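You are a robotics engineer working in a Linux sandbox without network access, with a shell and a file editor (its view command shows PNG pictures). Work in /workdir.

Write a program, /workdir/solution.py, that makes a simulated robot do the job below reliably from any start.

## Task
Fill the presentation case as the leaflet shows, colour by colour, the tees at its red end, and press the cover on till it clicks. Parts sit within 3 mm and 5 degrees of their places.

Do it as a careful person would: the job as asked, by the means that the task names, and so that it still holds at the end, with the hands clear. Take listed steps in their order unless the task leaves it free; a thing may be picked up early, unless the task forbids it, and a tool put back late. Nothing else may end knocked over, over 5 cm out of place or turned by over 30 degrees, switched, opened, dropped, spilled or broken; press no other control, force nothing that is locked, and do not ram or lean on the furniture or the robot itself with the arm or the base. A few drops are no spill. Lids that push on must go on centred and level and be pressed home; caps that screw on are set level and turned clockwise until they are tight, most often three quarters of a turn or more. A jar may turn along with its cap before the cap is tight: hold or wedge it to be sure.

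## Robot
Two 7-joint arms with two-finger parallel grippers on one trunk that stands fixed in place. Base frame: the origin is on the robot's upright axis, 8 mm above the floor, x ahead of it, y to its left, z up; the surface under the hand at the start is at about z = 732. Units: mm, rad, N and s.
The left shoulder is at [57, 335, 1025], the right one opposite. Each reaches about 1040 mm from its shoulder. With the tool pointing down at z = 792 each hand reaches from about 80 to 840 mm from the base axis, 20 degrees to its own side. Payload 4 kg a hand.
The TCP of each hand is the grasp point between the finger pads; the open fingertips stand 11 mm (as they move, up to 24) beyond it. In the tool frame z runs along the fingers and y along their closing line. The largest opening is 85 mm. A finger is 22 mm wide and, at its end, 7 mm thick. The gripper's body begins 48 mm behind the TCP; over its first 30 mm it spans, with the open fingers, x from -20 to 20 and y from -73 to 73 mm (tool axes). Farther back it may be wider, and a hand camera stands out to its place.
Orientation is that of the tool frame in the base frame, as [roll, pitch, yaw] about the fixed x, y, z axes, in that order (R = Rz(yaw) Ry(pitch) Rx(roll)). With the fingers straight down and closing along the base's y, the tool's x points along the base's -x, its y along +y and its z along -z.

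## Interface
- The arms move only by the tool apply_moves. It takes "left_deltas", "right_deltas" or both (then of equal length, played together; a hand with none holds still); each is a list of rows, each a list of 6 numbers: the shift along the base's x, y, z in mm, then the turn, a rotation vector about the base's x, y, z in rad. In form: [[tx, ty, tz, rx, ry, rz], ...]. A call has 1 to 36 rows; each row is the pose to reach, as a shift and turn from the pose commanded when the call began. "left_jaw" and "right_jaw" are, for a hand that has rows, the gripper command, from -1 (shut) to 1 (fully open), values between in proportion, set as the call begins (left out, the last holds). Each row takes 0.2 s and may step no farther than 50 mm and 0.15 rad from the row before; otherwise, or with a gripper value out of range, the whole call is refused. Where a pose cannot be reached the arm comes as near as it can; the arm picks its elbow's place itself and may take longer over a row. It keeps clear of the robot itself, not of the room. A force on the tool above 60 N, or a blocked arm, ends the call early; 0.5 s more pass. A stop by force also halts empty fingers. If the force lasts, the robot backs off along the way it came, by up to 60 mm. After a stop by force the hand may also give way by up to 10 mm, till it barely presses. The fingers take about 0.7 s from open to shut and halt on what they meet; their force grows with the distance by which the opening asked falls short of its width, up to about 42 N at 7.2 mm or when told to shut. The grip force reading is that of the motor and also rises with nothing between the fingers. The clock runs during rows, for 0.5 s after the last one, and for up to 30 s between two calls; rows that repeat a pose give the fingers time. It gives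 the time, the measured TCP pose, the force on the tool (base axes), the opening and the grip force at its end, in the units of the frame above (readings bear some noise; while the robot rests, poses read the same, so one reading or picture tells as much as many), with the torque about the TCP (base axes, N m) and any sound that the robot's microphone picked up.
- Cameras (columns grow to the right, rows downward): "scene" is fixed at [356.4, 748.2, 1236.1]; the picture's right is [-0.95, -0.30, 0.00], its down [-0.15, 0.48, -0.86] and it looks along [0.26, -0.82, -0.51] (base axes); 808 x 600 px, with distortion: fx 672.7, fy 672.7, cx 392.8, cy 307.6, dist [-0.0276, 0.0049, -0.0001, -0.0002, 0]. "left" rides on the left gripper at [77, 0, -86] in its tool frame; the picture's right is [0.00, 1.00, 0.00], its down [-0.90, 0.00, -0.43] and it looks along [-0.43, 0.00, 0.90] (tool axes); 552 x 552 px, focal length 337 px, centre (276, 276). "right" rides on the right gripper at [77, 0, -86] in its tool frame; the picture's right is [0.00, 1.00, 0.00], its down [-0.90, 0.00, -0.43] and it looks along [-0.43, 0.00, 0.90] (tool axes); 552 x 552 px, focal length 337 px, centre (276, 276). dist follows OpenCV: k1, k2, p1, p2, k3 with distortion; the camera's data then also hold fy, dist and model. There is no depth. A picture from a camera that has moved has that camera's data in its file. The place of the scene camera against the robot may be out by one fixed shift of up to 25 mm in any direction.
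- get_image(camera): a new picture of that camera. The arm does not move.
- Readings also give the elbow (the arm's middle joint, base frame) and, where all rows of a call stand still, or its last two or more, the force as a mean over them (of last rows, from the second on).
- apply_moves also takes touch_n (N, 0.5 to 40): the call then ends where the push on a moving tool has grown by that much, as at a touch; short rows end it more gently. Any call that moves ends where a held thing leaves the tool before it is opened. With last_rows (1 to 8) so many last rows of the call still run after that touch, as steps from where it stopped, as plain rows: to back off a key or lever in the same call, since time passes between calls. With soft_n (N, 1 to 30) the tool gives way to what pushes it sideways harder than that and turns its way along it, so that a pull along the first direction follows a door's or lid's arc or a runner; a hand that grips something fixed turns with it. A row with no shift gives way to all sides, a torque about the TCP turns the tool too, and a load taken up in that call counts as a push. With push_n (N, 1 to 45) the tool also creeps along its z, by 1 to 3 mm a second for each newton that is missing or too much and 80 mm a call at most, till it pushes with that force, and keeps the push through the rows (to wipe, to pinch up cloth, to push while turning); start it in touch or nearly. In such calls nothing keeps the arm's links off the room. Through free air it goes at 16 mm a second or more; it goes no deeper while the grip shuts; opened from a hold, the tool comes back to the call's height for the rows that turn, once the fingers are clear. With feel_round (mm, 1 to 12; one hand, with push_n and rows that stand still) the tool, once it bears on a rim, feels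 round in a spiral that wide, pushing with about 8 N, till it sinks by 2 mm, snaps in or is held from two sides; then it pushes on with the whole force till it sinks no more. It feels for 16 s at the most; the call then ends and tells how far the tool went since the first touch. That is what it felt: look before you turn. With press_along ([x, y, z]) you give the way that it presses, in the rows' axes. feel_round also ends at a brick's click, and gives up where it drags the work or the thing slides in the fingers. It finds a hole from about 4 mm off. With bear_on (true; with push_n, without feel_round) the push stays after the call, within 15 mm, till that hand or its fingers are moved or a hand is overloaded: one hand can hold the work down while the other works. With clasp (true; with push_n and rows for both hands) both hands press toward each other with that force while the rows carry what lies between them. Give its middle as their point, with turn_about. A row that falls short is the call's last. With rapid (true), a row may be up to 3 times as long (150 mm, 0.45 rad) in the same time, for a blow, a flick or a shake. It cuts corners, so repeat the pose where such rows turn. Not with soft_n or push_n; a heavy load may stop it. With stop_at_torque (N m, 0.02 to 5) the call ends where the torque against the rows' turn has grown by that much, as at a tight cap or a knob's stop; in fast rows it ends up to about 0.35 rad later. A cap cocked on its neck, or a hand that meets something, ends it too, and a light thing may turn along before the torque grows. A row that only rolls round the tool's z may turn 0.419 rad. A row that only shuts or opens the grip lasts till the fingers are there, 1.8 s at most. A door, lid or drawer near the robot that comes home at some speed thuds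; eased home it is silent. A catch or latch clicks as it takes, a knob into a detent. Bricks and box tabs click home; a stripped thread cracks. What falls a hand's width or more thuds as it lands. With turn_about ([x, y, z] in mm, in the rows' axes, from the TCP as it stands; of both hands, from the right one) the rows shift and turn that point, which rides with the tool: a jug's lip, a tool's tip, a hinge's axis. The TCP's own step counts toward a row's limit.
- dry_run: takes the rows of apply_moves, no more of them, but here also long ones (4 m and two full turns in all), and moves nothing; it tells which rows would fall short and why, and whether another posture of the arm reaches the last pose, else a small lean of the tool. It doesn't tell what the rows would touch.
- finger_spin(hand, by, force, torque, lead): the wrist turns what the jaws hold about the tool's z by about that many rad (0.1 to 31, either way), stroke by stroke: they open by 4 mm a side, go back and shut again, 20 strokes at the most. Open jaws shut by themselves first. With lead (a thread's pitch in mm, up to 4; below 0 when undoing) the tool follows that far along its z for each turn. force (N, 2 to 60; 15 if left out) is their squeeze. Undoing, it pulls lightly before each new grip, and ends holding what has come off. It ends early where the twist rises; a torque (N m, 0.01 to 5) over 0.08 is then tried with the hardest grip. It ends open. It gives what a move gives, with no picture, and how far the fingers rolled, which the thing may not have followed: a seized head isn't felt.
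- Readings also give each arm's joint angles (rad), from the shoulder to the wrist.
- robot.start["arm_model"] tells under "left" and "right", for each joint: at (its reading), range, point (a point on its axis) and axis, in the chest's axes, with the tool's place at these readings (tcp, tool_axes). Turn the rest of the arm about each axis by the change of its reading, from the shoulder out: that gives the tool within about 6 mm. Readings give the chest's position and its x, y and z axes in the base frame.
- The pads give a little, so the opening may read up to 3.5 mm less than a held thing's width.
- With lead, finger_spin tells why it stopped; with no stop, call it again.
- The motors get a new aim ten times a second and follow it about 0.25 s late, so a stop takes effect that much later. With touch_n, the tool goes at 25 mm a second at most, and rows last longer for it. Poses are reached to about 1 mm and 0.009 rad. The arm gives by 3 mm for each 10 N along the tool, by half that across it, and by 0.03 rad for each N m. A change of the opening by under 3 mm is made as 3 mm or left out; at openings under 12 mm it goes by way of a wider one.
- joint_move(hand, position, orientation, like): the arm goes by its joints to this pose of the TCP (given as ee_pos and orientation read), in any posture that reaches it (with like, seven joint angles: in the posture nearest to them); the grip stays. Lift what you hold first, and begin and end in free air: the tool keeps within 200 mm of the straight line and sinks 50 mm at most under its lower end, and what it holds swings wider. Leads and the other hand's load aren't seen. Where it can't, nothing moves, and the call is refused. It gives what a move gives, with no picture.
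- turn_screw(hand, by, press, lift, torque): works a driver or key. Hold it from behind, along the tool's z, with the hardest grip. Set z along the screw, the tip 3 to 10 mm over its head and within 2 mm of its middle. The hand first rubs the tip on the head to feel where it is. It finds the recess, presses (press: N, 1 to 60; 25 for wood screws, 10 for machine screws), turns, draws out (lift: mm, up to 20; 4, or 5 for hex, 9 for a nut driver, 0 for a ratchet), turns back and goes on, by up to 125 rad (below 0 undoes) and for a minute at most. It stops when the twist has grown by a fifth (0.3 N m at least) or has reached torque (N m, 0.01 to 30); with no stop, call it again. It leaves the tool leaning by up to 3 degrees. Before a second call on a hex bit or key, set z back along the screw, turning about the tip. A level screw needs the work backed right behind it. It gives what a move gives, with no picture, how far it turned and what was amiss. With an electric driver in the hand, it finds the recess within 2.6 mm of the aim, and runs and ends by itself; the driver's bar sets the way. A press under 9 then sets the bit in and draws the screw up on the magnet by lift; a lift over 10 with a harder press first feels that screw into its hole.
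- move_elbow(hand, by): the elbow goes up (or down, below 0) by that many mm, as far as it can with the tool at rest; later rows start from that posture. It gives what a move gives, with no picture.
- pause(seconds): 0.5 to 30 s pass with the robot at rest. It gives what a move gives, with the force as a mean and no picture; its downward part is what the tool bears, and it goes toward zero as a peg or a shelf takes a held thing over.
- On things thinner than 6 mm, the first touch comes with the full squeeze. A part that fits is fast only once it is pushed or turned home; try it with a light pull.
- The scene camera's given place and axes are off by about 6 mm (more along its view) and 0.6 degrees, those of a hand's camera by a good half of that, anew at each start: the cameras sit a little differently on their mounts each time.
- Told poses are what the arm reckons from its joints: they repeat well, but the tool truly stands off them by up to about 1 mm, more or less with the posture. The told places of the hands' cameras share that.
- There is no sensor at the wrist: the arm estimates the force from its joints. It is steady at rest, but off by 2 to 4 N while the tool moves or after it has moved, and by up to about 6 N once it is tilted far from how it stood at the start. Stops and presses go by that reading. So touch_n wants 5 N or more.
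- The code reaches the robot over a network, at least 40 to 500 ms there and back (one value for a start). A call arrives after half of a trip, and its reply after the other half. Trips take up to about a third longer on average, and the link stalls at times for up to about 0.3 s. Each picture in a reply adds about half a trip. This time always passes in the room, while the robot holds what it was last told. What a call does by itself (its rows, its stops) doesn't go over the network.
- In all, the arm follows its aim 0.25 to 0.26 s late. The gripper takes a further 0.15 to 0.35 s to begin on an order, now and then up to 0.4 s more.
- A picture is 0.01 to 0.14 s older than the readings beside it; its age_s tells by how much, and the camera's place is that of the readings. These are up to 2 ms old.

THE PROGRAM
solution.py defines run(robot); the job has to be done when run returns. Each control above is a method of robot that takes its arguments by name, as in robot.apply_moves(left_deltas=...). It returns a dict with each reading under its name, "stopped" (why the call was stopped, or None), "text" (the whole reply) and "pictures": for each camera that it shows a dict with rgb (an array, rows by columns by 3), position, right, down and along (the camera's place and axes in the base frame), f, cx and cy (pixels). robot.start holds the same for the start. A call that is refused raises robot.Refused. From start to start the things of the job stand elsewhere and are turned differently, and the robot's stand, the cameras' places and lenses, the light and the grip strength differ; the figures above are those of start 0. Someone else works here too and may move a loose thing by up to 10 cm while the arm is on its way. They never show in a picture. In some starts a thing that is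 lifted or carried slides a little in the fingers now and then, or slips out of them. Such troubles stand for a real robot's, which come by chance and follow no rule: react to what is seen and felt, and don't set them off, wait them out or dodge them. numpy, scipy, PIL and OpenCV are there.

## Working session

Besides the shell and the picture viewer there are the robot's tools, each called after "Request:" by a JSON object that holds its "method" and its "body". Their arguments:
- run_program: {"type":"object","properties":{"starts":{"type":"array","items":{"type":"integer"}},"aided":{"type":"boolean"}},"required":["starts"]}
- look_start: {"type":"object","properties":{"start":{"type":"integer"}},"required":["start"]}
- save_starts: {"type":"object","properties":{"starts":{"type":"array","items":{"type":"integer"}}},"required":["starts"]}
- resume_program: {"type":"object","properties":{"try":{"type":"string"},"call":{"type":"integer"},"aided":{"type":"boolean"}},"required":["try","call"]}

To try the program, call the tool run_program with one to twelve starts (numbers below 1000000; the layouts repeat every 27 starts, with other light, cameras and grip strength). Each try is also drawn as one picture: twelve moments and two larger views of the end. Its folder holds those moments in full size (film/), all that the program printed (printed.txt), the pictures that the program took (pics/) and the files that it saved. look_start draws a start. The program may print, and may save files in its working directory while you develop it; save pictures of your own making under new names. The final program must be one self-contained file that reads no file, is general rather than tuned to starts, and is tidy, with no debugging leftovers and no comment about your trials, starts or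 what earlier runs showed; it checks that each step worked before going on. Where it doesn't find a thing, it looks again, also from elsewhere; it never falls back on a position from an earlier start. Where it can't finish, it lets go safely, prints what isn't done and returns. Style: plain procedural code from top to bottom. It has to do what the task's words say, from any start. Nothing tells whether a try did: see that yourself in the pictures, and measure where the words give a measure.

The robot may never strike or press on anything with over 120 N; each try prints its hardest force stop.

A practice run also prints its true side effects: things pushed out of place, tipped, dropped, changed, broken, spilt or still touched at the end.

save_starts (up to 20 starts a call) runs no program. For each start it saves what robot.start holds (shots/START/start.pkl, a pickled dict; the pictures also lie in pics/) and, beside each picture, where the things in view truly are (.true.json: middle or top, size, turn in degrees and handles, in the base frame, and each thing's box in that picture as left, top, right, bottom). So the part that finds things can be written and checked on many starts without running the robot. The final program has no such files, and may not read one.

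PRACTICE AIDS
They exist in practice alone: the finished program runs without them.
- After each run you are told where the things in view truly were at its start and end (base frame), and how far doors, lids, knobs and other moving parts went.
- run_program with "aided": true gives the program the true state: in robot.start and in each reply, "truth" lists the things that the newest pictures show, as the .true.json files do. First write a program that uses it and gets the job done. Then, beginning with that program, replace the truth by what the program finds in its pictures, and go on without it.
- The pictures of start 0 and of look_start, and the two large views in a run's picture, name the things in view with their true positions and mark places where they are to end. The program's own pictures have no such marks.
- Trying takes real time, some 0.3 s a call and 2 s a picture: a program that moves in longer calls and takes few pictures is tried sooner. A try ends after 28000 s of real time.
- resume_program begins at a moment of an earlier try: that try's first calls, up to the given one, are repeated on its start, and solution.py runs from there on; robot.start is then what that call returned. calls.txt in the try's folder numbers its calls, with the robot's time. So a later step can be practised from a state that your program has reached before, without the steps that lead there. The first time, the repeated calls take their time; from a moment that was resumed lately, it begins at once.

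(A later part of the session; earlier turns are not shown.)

```bash
cd /workdir && ls && wc -l src/*.py && cat b.sh && cat src/a_base.py src/b_arm.py
```

```text
__pycache__
b.sh
dv.py
lg.py
lib0.py
mont.py
pics
runs
shots
solution.py
src
start0
sv.py
t1.py
t2.py
t3.py
t4.py
t5.py
t6.py
t7.py
t8.py
t9.py
tmp
tr.py
  102 src/a_base.py
  181 src/b_arm.py
  132 src/c_shapes.py
  181 src/d_fit.py
   39 src/dev.py
   42 src/e_colour.py
  129 src/f_move.py
  341 src/g_find.py
  128 src/h_track.py
  488 src/i_hold.py
   15 src/x0.py
   35 src/x1.py
   19 src/x2.py
   18 src/x3.py
   10 src/x4.py
    7 src/x5.py
   16 src/x6.py
 1883 total
cd /workdir; cat src/[a-p]_*.py src/dev.py src/$1.py > solution.py; python3 -m py_compile solution.py
"""Fills the golf gift case in the leaflet's order and presses its cover on.

Poses are 4 x 4 matrices in the base frame; lengths are in mm and angles in rad.
"""
import itertools
import re

import cv2
import numpy as np
from scipy.ndimage import gaussian_filter1d
from scipy.optimize import least_squares
from scipy.spatial.transform import Rotation

HANDS = ("left", "right")
OTHER = {"left": "right", "right": "left"}
SIDE = {"left": 1.0, "right": -1.0}
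UP = np.array([0.0, 0.0, 1.0])

# What the program knows in this run: the robot, its readings and the things found.
W = {}


# ------------------------------------------------------------------ geometry

def norm(v):
    return float(np.linalg.norm(v))


def unit(v):
    v = np.asarray(v, float)
    return v / np.maximum(np.linalg.norm(v, axis=-1, keepdims=True), 1e-12)


def wrap(angle):
    return (angle + np.pi) % (2 * np.pi) - np.pi


def turn(vector):
    return cv2.Rodrigues(np.asarray(vector, float))[0]


def turn_of(matrix):
    return Rotation.from_matrix(matrix).as_rotvec()


def heading(yaw):
    return np.array([np.cos(yaw), np.sin(yaw), 0.0])


def bearing(v):
    return float(np.arctan2(v[1], v[0]))


def angle_between(a, b):
    return float(np.arccos(np.clip(unit(a) @ unit(b), -1, 1)))


def swing(a, b):
    """The shortest turn that takes direction a to direction b."""
    return turn(unit(np.cross(a, b)) * angle_between(a, b))


def frame(origin=(0, 0, 0), axes=None):
    pose = np.eye(4)
    pose[:3, 3] = origin
    if axes is not None:
        pose[:3, :3] = axes
    return pose


def level(origin, yaw):
    return frame(origin, turn(UP * yaw))


def inverse(pose):
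    return frame(-pose[:3, :3].T @ pose[:3, 3], pose[:3, :3].T)


def carry(pose, points):
    return np.asarray(points, float) @ pose[:3, :3].T + pose[:3, 3]


def shifted(pose, shift):
    return frame(pose[:3, 3] + shift, pose[:3, :3])


def nudged(pose, change):
    """The pose after a shift and a turn (six numbers) in its own axes."""
    return pose @ frame(change[:3], turn(change[3:6]))


def tool_axes(yaw, lean=0.0, toward=None):
    """Fingers down, the camera looking along yaw, the fingertips leaning toward a bearing."""
    upright = turn(UP * yaw) @ np.diag([-1.0, 1.0, -1.0])
    return turn(np.cross(heading(yaw if toward is None else toward), UP) * lean) @ upright


def yaw_and_lean(axes):
    """Splits the tool's axes into the yaw of tool_axes and the lean as a rotation vector."""
    lean = swing(-UP, axes[:, 2])
    return bearing(-(lean.T @ axes)[:, 0]), turn_of(lean)


# ------------------------------------------------------------------ the arms

def command(name, **arguments):
    reply = getattr(W["robot"], name)(**arguments)
    if "left_ee_pos" in reply:
        W["reading"] = reply
    for sounds in re.findall("heard: (.*)", reply["text"]):
        W["heard"].update(re.findall("[a-z]+", sounds))
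    return reply


def tcp(hand):
    axes = Rotation.from_euler("xyz", W["reading"][hand + "_orientation"]).as_matrix()
    return frame(W["reading"][hand + "_ee_pos"], axes)


def opening(hand):
    return W["reading"][hand + "_grip_width"]


def force(hand):
    return np.array(W["reading"][hand + "_contact_force"], float)


def finger_reach(width):
    """How far the fingertips stand beyond the TCP at an opening."""
    return np.sqrt(57.1 ** 2 - (width / 2 - 5.5) ** 2) - 32.8


def joints(hand):
    return np.array(W["reading"][hand + "_joint angles"], float)


def link_turn(spin, bend):
    c, s, cb, sb = np.cos(spin), np.sin(spin), np.cos(bend), np.sin(bend)
    return np.array([[c * cb, -s, c * sb], [s * cb, c, s * sb], [-sb, 0.0, cb]])


def learn_arm(hand):
    """Shoulder, link lengths, joint senses and ranges, from the robot's own arm model."""
    start = W["robot"].start
    model = start["arm_model"][hand]
    points = np.array(model["point"] + [model["tcp"]]) + start["chest position"]
    links = np.diff(points[[0, 1, 3, 5, 7]], axis=0)
    sense = np.ones(7)
    sense[::2] = np.sign(np.sum(np.array(model["axis"])[::2] * links, axis=1))
    W["arms"][hand] = arm = {"shoulder": np.r_[points[0, :2], points[1, 2]], "sense": sense, "flange": np.eye(3),
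                             "links": np.linalg.norm(links[1:], axis=1), "range": np.array(model["range"])}
    arm["flange"] = arm_pose(hand, model["at"])[:3, :3].T @ np.array(model["tool_axes"]).T


def arm_pose(hand, angles):
    """The TCP's pose at these joint angles, good to a centimetre or two."""
    arm = W["arms"][hand]
    angles = angles * arm["sense"]
    point, axes = arm["shoulder"], np.eye(3)
    for k, length in enumerate(arm["links"]):
        axes = axes @ link_turn(angles[2 * k], angles[2 * k + 1])
        point = point + axes[:, 2] * length
    return frame(point, axes @ link_turn(angles[6], 0.0) @ arm["flange"])


def wrist_span(hand, pose):
    arm = W["arms"][hand]
    return pose[:3, 3] - pose[:3, 2] * arm["links"][2] - arm["shoulder"]


def spare_reach(hand, pose):
    return W["arms"][hand]["links"][:2].sum() - norm(wrist_span(hand, pose))


def posture(hand, pose):
    """Joint angles for a pose with the elbow up and out and every joint off its ends, or None."""
    if spare_reach(hand, pose) < 5:
        return None
    arm = W["arms"][hand]
    span = wrist_span(hand, pose)
    upper, lower = arm["links"][:2]
    way = unit(span)
    along = (upper ** 2 - lower ** 2 + span @ span) / (2 * norm(span))
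    for swivel in (0.5, 0.7, 0.3, 0.9, 0.1, 1.1, -0.1, 1.3, -0.3):
        out = turn(-way * SIDE[hand] * swivel) @ unit(UP - way * way[2])
        elbow = way * along + out * np.sqrt(max(upper ** 2 - along ** 2, 0.0))
        axes, angles = np.eye(3), []
        for link in (elbow, span - elbow, pose[:3, 2]):
            angles += [bearing(link @ axes), angle_between(link, axes[:, 2])]
            axes = axes @ link_turn(*angles[-2:])
        angles = arm["sense"] * (angles + [bearing((axes.T @ pose[:3, :3] @ arm["flange"].T)[:, 0])])
        room = np.minimum(angles - arm["range"][:, 0], arm["range"][:, 1] - angles)
        if np.all(room > [0.2, 0.2, 0.2, 0.1, 0.3, 0.12, 0.15]):
            return angles
    return None


def rows_to(hand, poses):
    now = tcp(hand)
    return [[float(x) for x in np.r_[p[:3, 3] - now[:3, 3], turn_of(p[:3, :3] @ now[:3, :3].T)]]
            for p in poses]


def play(hand, poses, width=None, **options):
    """Runs the hand through the poses; tells whether it got through without a stop."""
    if width is not None:
        options[hand + "_jaw"] = float(np.clip(width / 42.5 - 1, -1, 1))
    for first in range(0, len(poses), 22):
        rows = rows_to(hand, poses[first:first + 22])
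        lead = int(max(norm(rows[0][:3]) / 49, norm(rows[0][3:]) / 0.147))
        if lead > 2:
            return False
        rows = [[x * k / (lead + 1) for x in rows[0]] for k in range(1, lead + 1)] + rows
        if command("apply_moves", **{hand + "_deltas": rows}, **options)["stopped"]:
            return False
    return True


def between(a, b, step=35.0):
    """Poses along the straight way from a (left out) to b."""
    shift, spin = b[:3, 3] - a[:3, 3], turn_of(b[:3, :3] @ a[:3, :3].T)
    count = int(max(norm(shift) / step, norm(spin) / 0.1)) + 1
    return [frame(a[:3, 3] + shift * u, turn(spin * u) @ a[:3, :3]) for u in np.arange(1, count + 1) / count]


def line(hand, goal, step=35.0, width=None, **options):
    return play(hand, between(tcp(hand), goal, step) + [goal], width, **options)


def jaws(hand, width, rows=4):
    play(hand, [tcp(hand)] * rows, width)
    return opening(hand)


def within_reach(hand, pose, spare=10.0):
    """The pose, leant outward about the TCP as far as the arm needs to reach it."""
    outward = heading(bearing(pose[:3, 3] - W["arms"][hand]["shoulder"]))
    for _ in range(110):
        if spare_reach(hand, pose) >= spare:
            break
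        pose = frame(pose[:3, 3], turn(np.cross(outward, UP) * 0.01) @ pose[:3, :3])
    return pose


def spin_to(hand, goal):
    """The turn about the vertical that leads to the goal without winding the last joint to its end."""
    first, last = joints(hand), posture(hand, goal)
    way = [] if last is None else [arm_pose(hand, first + (last - first) * u) for u in np.linspace(0, 1, 16)]
    yaws = np.unwrap([yaw_and_lean(pose[:3, :3])[0] for pose in [tcp(hand)] + way + [goal]])
    return yaws[-1] - yaws[0]


def route(hand, goal, height, pull=0.0):
    """Closely spaced poses: up to the height, across (bowed toward the robot by pull) and down to the goal."""
    start = tcp(hand)
    a, b = (shifted(pose, UP * max(height - pose[2, 3], 0.0)) for pose in (start, goal))
    (yaw, lean_a), (_, lean_b) = yaw_and_lean(a[:3, :3]), yaw_and_lean(b[:3, :3])
    spin = spin_to(hand, goal)
    across = [frame(a[:3, 3] * (1 - u) + b[:3, 3] * u - [pull * np.sin(np.pi * u), 0, 0],
                    turn(lean_a * (1 - u) + lean_b * u) @ tool_axes(yaw + spin * u))
              for u in np.linspace(0, 1, 50)]
    return [start] + [within_reach(hand, pose, 6.0) for pose in between(start, a, 15) + across + between(b, goal, 15)]


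def paced(poses, longest):
    """Rows along closely spaced poses that start and end gently."""
    effort = [max(norm(b[:3, 3] - a[:3, 3]) / longest, norm(turn_of(b[:3, :3] @ a[:3, :3].T)) / 0.14, 1e-6)
              for a, b in zip(poses, poses[1:])]
    run = np.r_[0, np.cumsum(effort)]
    count = int(run[-1]) + 3
    pace = np.minimum(np.minimum(np.arange(1, count + 1), np.arange(count, 0, -1)), 3)
    rows = []
    for place in np.interp(np.cumsum(pace) / pace.sum() * run[-1], run, np.arange(len(run))):
        k = min(int(place), len(poses) - 2)
        step = inverse(poses[k]) @ poses[k + 1]
        rows.append(nudged(poses[k], np.r_[step[:3, 3], turn_of(step[:3, :3])] * (place - k)))
    return rows


def is_at(hand, goal, distance=4.0):
    gap = inverse(goal) @ tcp(hand)
    return norm(gap[:3, 3]) < distance and norm(turn_of(gap[:3, :3])) < distance / 80
```

```bash
cd /workdir && cat src/c_shapes.py src/d_fit.py src/e_colour.py
```

```text
# ------------------------------------------------------------------ shapes
# A shape is a list of convex pieces, each a cloud of corner points, at nominal size.
# The whole set is scaled by one factor, which is measured on the insert.

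def box(x0, x1, y0, y1, z0, z1):
    return np.array(list(itertools.product((x0, x1), (y0, y1), (z0, z1))), float)


def slab(length, width, z0, z1, x=0.0, y=0.0):
    return box(x - length / 2, x + length / 2, y - width / 2, y + width / 2, z0, z1)


def rounded(piece, radius):
    """A box with its edges rounded off."""
    signs = np.sign(piece - piece.mean(axis=0))
    return (piece[:, None] + signs[:, None] * radius * (unit(box(0, 1, 0, 1, 0, 1)[1:]) - 1)).reshape(-1, 3)


def ring(radius, x=0.0, y=0.0, z=0.0, count=20):
    angles = np.arange(count) * 2 * np.pi / count
    return np.c_[x + radius * np.cos(angles), y + radius * np.sin(angles), np.full(count, z)]


def lathe(profile, y=0.0):
    """A turned shape about z, from (height, radius) pairs."""
    return [np.r_[ring(r0, 0.0, y, z0), ring(r1, 0.0, y, z1)]
            for (z0, r0), (z1, r1) in zip(profile, profile[1:]) if z1 > z0]


# Case, cover and tee block have their origin under their middle, with x along their length.
# The case's x points to its red end.
LEDGE, FLOOR, RIM = 8.0, 12.0, 30.0
CASE = [slab(245, 141, 0, LEDGE), slab(229.5, 125.5, LEDGE, RIM - 0.3)]
RED_WALL = box(108, 115, -63, 63, FLOOR, RIM)
COVER, HANDLE = slab(239.4, 134.8, 0, 73), rounded(slab(56.1, 13.8, 72.6, 90.8), 2.3)
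COVER_ENDS = [slab(0.2, 120, 0, 0, x) for x in (-118.4, 118.4)]
BLOCK_TOP, BLOCK_END_HOLE = 24.0, 88.0
BLOCK = slab(225, 44, 0, BLOCK_TOP)

# The insert's origin is the middle of its top; x points to the tee end.
THICK = 22.0
INSERT, TAB = slab(214, 110, -THICK, 0), slab(12, 28, 0, 20, 56, -8)
POCKETS = [(x, y) for y in (27, -27) for x in (-78, -28, 22)]
SOCKETS = {"repairer": (56, 38), "pink tee": (84, 39), "yellow tee": (84, 13),
           "blue tee": (84, -13), "red tee": (84, -39)}
INSERT_MARKS = ([ring(16.2, x, y, count=36) for x, y in POCKETS] + [ring(2.45, 56, y) for y in (31, 45)]
                + [ring(2.9, 84, y) for y in (-39, -13, 13, 39)]
                + [slab(10.9, 12.8, 0.2, 0.2, 99, y) for y in (-39, -13, 13, 39)])

# Tees and repairer have their origin at the shoulder, with z up to the head.
SPIKE, BALL = 20.0, 21.35
HEADS = {"repairer": 34.0, "pink tee": 36.0, "yellow tee": 30.0, "blue tee": 24.0, "red tee": 18.0}
TEES = [name for name in HEADS if name != "repairer"]
REPAIRER = ([rounded(slab(7, 22, 0, 34), 2)]
            + [piece for y in (-7, 7) for piece in lathe([(-SPIKE, 0.7), (-13, 2), (0, 2)], y)])

GLOBE = np.concatenate([ring(BALL * np.cos(a), z=BALL * np.sin(a), count=int(36 * np.cos(a)) + 3)
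                        for a in np.linspace(-1.5, 1.5, 19)])

# The leaflet's origin is the middle of its foot; z runs up its sloping face.
LEAFLET = box(0, 60, -200, 200, 0, 315)

# What the cameras look for: per thing, the shapes that show in each colour ("edge": by any edge at all).
MODELS = {"insert": [("edge", INSERT_MARKS)], "case": [("wood", CASE), ("red", [RED_WALL])],
          "cover": [("dark wood", [HANDLE]), ("edge", [COVER]), ("edge", COVER_ENDS)],
          "block": [("wood", [BLOCK])], "repairer": [("edge", REPAIRER)], "ball": [("edge", [GLOBE])]}
MODELS.update({name: [(name.split()[0], lathe([(-SPIKE, 0.6), (-13, 2.5), (0, 2.5), (0, 6), (2, 6), (6, 4.5),
                                               (HEADS[name] - 10, 4.5), (HEADS[name] - 6, 5.8), (HEADS[name], 6.05)]))]
               for name in TEES})
BULKS = {"insert": [("green", [INSERT, TAB])], **{name: MODELS[name][:1] for name in ("case", "cover", "block")}}

# What stands in the way of hands and cameras: per kind, boxes and the radius of their edges.
SOLIDS = {"insert": ([INSERT, TAB], 0), "case": (CASE, 0), "cover": ([COVER, slab(56, 14, 73, 91)], 0), "block": ([BLOCK], 0),
          "repairer": ([slab(7, 22, -SPIKE, 34)], 2), "leaflet": ([LEAFLET], 0), "rest": ([slab(193, 115, 0, 10)], 0),
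          "ball": ([slab(2 * BALL, 2 * BALL, -BALL, BALL)], BALL)}
SOLIDS.update({name: ([slab(12, 12, -SPIKE + 4, HEADS[name])], 4) for name in TEES})


def kind(name):
    return "ball" if "ball" in name else name


def sized(pose, scale=None):
    return pose @ np.diag([scale or W["scale"]] * 3 + [1.0])


def pieces_of(name, pose):
    return [carry(sized(pose), piece) for piece in SOLIDS[kind(name)][0]]


def distance_to(names, points):
    """Each point's distance to the nearest of these things; below zero inside one."""
    nearest = np.full(np.shape(points)[:-1], 500.0)
    for name in names:
        pieces, radius = SOLIDS[kind(name)]
        local = carry(inverse(W["at"][name]), points) / W["scale"]
        for piece in pieces:
            beyond = np.abs(local - piece.mean(axis=0)) - np.ptp(piece, axis=0) / 2 + radius
            distance = np.linalg.norm(np.maximum(beyond, 0), axis=-1) + np.minimum(beyond.max(axis=-1), 0) - radius
            nearest = np.minimum(nearest, distance * W["scale"])
    return nearest


def all_but(*names):
    return [name for name in W["at"] if name not in names]


def gripper_shape(width):
    """The hand as boxes in the tool frame, from the fingertips back; the last four are behind its camera."""
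    tip, half = finger_reach(width), width / 2
    finger = [box(-11, 11, half, half + 7.5, tip - 38, tip),
              box(-8, 8, half, half + 13, tip - 38, tip - 7),
              box(-14, 14, half, half + 22, tip - 50, tip - 36),
              box(-20, 20, half, half + 34, tip - 62, tip - 48),
              box(-20, 20, 5, min(half + 56, 73), -80, tip - 60)]
    fingers = [piece * [1, side, 1] for piece in finger for side in (1, -1)]
    return fingers + [box(-20, 20, -20, 20, -80, -48), box(-40, 40, -42, 42, -330, -74),
                      box(-56, -34, -16, 16, -125, -82), box(62, 104, -16, 16, -116, -76),
                      box(38, 85, -48, 48, -200, -125)]


def gripper_points(width):
    """Points over the hand's surface, closest together on the fingers."""
    points = []
    for number, piece in enumerate(gripper_shape(width)):
        low, high = piece.min(axis=0), piece.max(axis=0)
        counts = ((high - low) / (4.5 if number < 4 else 12 if number < 8 else 25)).astype(int) + 2
        grid = np.stack(np.meshgrid(*map(np.linspace, low, high, counts)), -1).reshape(-1, 3)
        points.append(grid[((grid == low) | (grid == high)).any(axis=1)])
    return np.concatenate(points)


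# ------------------------------------------------------------------ cameras and outline fitting

def take_view(hand):
    picture = command("get_image", camera=hand)["pictures"][hand]
    return make_view(hand, picture, opening(hand), tcp(hand))


def make_view(hand, picture, width, tool):
    return {"hand": hand, "rgb": cv2.GaussianBlur(np.asarray(picture["rgb"], np.float32), (0, 0), 0.6),
            "told": frame(picture["position"], np.c_[picture["right"], picture["down"], picture["along"]]),
            "f": picture["f"], "centre": np.array([picture["cx"], picture["cy"]]) - 0.5,
            "width": width, "tool": tool, "masks": {}, "held": dict(W["held"])}


def is_calibrated(hand):
    return W["mount"][hand].any()


def eye(view):
    """The camera's pose, corrected for how it truly sits on its mount."""
    return nudged(view["told"], W["mount"][view["hand"]])


def project(view, points):
    seen = carry(inverse(eye(view)), points)
    return seen[..., :2] / np.maximum(seen[..., 2:], 5.0) * view["f"] + view["centre"]


def rays(view, pixels):
    flat = (np.asarray(pixels, float) - view["centre"]) / view["f"]
    return unit(np.concatenate([flat, np.ones_like(flat[..., :1])], -1) @ eye(view)[:3, :3].T)


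def at_height(view, pixels, z):
    """Where the rays through pixels meet the level z."""
    origin, ways = eye(view)[:3, 3], rays(view, pixels)
    return origin + ways * (z - origin[2]) / np.minimum(ways[..., 2:], -0.02)


def sample(image, pixels):
    grid = np.asarray(pixels, np.float32)
    rows = grid.reshape(len(grid), -1, 2)
    values = cv2.remap(image, rows, None, cv2.INTER_LINEAR, borderMode=cv2.BORDER_REPLICATE)
    return values.reshape(grid.shape[:-1] + image.shape[2:])


def grown(mask, pixels):
    kernel = cv2.getStructuringElement(cv2.MORPH_ELLIPSE, (2 * abs(pixels) + 1,) * 2)
    return (cv2.dilate if pixels > 0 else cv2.erode)(mask.astype(np.uint8), kernel)


def silhouette(view, pieces):
    mask = np.zeros(view["rgb"].shape[:2], np.uint8)
    for piece in pieces:
        hull = cv2.convexHull(np.clip(project(view, piece) * 8, -1e5, 1e5).astype(np.int32))
        cv2.fillConvexPoly(mask, hull, 1, shift=3)
    return mask


def blind_spots(view, sought=None):
    """Pixels taken up by the hand itself, by what it holds (unless that is sought) and by the border."""
    hand = [carry(view["tool"], piece) for piece in gripper_shape(view["width"])[:-4]]
    mask = grown(silhouette(view, hand), 2 if is_calibrated(view["hand"]) else 14)
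    name, grip = view["held"].get(view["hand"], (sought, None))
    if name not in (sought, "cover"):
        mask |= grown(silhouette(view, pieces_of(name, view["tool"] @ grip)), 4)
    mask[:3], mask[-3:], mask[:, :3], mask[:, -3:] = 1, 1, 1, 1
    return mask


def unhidden(view, points, sought=None):
    return sample(blind_spots(view, sought), np.clip(project(view, points), -5, 5000)) == 0


def in_sight(view, points, name):
    """Which points of a thing no other thing hides from the camera."""
    steps = 1.5 * 1.3 ** np.arange(17)
    way = points[:, None] + unit(eye(view)[:3, 3] - points)[:, None] * steps[:, None]
    near = [other for other in all_but(name, "cover", "leaflet", "rest") if distance_to([other], way[::8]).min() < 40]
    return np.all(distance_to(near, way) > np.minimum(steps * 0.15 - 0.7, 1.5), axis=1)


def outline(view, shape, pose, blind):
    """Points (in the shape's frame) along its visible outline, and the outward normals in the picture."""
    points, normals, owners, hulls = [], [], [], []
    for number, piece in enumerate(shape):
        pixels = project(view, carry(pose, piece))
        order = cv2.convexHull(pixels.astype(np.float32), returnPoints=False)[:, 0]
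        order = np.r_[order, order[0]]
        sides = np.diff(pixels[order], axis=0)
        outward = unit(sides[:, ::-1] * [1, -1])
        run = np.r_[0, np.cumsum(np.linalg.norm(sides, axis=1))]
        count = int(np.clip(run[-1] / 2, 8, 60 + run[-1] ** 0.5 * 4))
        place = np.interp((np.arange(count) + 0.5) / count * run[-1], run, np.arange(len(run)))
        side = np.minimum(place.astype(int), len(sides) - 1)
        share = (place - side)[:, None]
        points.append(piece[order[side]] * (1 - share) + piece[order[side + 1]] * share)
        normals.append(outward[side])
        owners.append(np.full(count, number))
        hulls.append((outward, np.sum(outward * pixels[order[:-1]], axis=1)))
    points, normals, owners = map(np.concatenate, (points, normals, owners))
    pixels = project(view, carry(pose, points))
    keep = sample(blind, pixels) == 0
    for number, (outward, offset) in enumerate(hulls):
        keep &= (owners == number) | (((pixels + 0.3 * normals) @ outward.T - offset).max(axis=1) > 0)
    return points[keep], normals[keep]


def find_edges(view, pixels, normals, reach, colour):
    """Searches along each normal for where the colour ends or for any edge."""
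    steps = np.arange(-reach - 3, reach + 3.1, 0.5)
    along = normals[:, ::-1] * [1, -1]
    grid = (pixels[:, None, None] + normals[:, None, None] * steps[:, None, None]
            + along[:, None, None] * np.array([[-0.8], [0.0], [0.8]]))
    profile = sample(view["rgb"], grid).mean(axis=2)
    slope = np.linalg.norm(gaussian_filter1d(profile, 1.3, axis=1, order=1), axis=2) * 2
    weight = np.exp(-0.7 * (steps / reach) ** 2) * (np.abs(steps) <= reach)
    rows = np.arange(len(pixels))
    found = np.ones(len(pixels), bool)
    if colour != "edge":
        inside = sample(colour_mask(view, colour).astype(np.float32), grid).mean(axis=2)
        fall = -gaussian_filter1d(inside, 3.0, axis=1, order=1) * 7.5
        rough = np.argmax(fall * weight, axis=1)
        found = fall[rows, rough] > 0.4
        weight = np.exp(-0.5 * ((steps - steps[rough][:, None]) / 1.6) ** 2)
    peaks = np.zeros_like(slope)
    peaks[:, 1:-1] = slope[:, 1:-1] * ((slope[:, 1:-1] >= slope[:, :-2]) & (slope[:, 1:-1] > slope[:, 2:]))
    best = np.clip(np.argmax(np.sqrt(peaks) * weight, axis=1), 1, len(steps) - 2)
    before, top, after = (slope[rows, best + k] for k in (-1, 0, 1))
    offset = steps[best] + np.clip(0.25 * (after - before) / np.maximum(2 * top - before - after, 1e-6), -0.3, 0.3)
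    return pixels + normals * offset[:, None], found & (peaks[rows, best] > 1.5)


def match_outlines(views, name, model, pose, reach):
    """Pairs the outlines of a model with edges; also counts the points looked for."""
    matches, sought = [], 0
    for view in views:
        blind = blind_spots(view, name)
        for colour, shape in model:
            points, normals = outline(view, shape, pose(view), blind)
            if len(points):
                places = carry(pose(view), points)
                edges, found = find_edges(view, project(view, places), normals, reach, colour)
                seen = in_sight(view, places, name)
                sought += seen.sum()
                matches.append((view, points[seen & found], normals[seen & found], edges[seen & found]))
    return matches, sought


def misfit(matches, pose):
    return np.concatenate([np.zeros(0)] + [np.sum((project(view, carry(pose(view), points)) - edges) * normals, axis=1)
                                           for view, points, normals, edges in matches])


def softened(errors, width):
    """Residuals whose squares grow only slowly past width, so that wrong edges count little."""
    return np.sign(errors) * width * np.sqrt(np.log1p((errors / width) ** 2))


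def fit(views, name, guess, freedom, reaches=(8, 4, 2), model=None, held=False):
    """Moves a thing's pose until its outlines lie on the pictures' edges.

    freedom is how far each of the six pose numbers may be expected to change. With held, the
    pose is in the tool frame. Gives the pose and the share of the outline that fits.
    """
    freedom = np.array(freedom, float)
    spread = np.diag(freedom)[:, freedom > 0]

    def posed(x):
        pose = sized(nudged(guess, spread @ x))
        return lambda view: view["tool"] @ pose if held else pose

    x = np.zeros(spread.shape[1])
    for reach in reaches:
        matches, sought = match_outlines(views, name, model or MODELS[kind(name)], posed(x), reach)
        if sum(len(match[1]) for match in matches) < 12:
            return guess, 0.0
        x = least_squares(lambda x: np.r_[softened(misfit(matches, posed(x)), reach / 4), x], x, max_nfev=25).x
    return nudged(guess, spread @ x), float(np.sum(np.abs(misfit(matches, posed(x))) < 1.3)) / sought



# ------------------------------------------------------------------ colours

# name: middle hue and spread in degrees, least saturation, least brightness
HUES = {"green": (153, 34, 0.35, 0.08), "blue": (219, 15, 0.55, 0.1), "red": (356, 18, 0.5, 0.1),
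        "pink": (326, 30, 0.22, 0.15), "yellow": (58, 19, 0.45, 0.15), "orange": (19, 16, 0.42, 0.45)}


def learn_table_colour(views):
    """The table fills most of a survey; its colour tells the camera's cast and brightness."""
    grid = grid_at(W["table"], 10.0, np.array([[350.0, -450.0], [800.0, 450.0]]))
    colours = [sample(view["rgb"], project(view, grid))[unhidden(view, grid)] for view in views]
    W["table colour"][views[0]["hand"]] = np.median(np.concatenate(colours), axis=0)


def has_hue(hsv, colour):
    middle, spread, least_saturation, least_value = HUES[colour]
    return ((np.abs((hsv[..., 0] - middle + 180) % 360 - 180) < spread)
            & (hsv[..., 1] > least_saturation) & (hsv[..., 2] > least_value))


def colour_mask(view, colour):
    if colour not in view["masks"]:
        hsv = cv2.cvtColor(view["rgb"] / 255, cv2.COLOR_RGB2HSV)
        table = W["table colour"][view["hand"]]
        red, green, blue = cv2.split(view["rgb"])
        if colour == "wood":
            mask = (red > np.clip(1.25 * table[0] / table[2], 0.95, 1.3) * blue + 2) & (red > 0.92 * green)
        elif colour == "dark wood":
            mask = colour_mask(view, "wood") & (green < 0.8 * table[1])
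        elif colour == "blue":
            mask = has_hue(hsv, colour) & (red < 0.48 * table[0] / table[2] * blue)
        elif colour == "white":
            mask = (hsv[..., 1] < 0.25) & (red > 1.15 * table[0])
        elif colour == "table":
            ratio = np.log((view["rgb"] + 1) / table)
            mask = (np.ptp(ratio, axis=2) < 0.14) & (np.abs(ratio[..., 1] + 0.2) < 0.5)
        else:
            mask = has_hue(hsv, colour)
        view["masks"][colour] = mask.astype(np.uint8)
    return view["masks"][colour]
```

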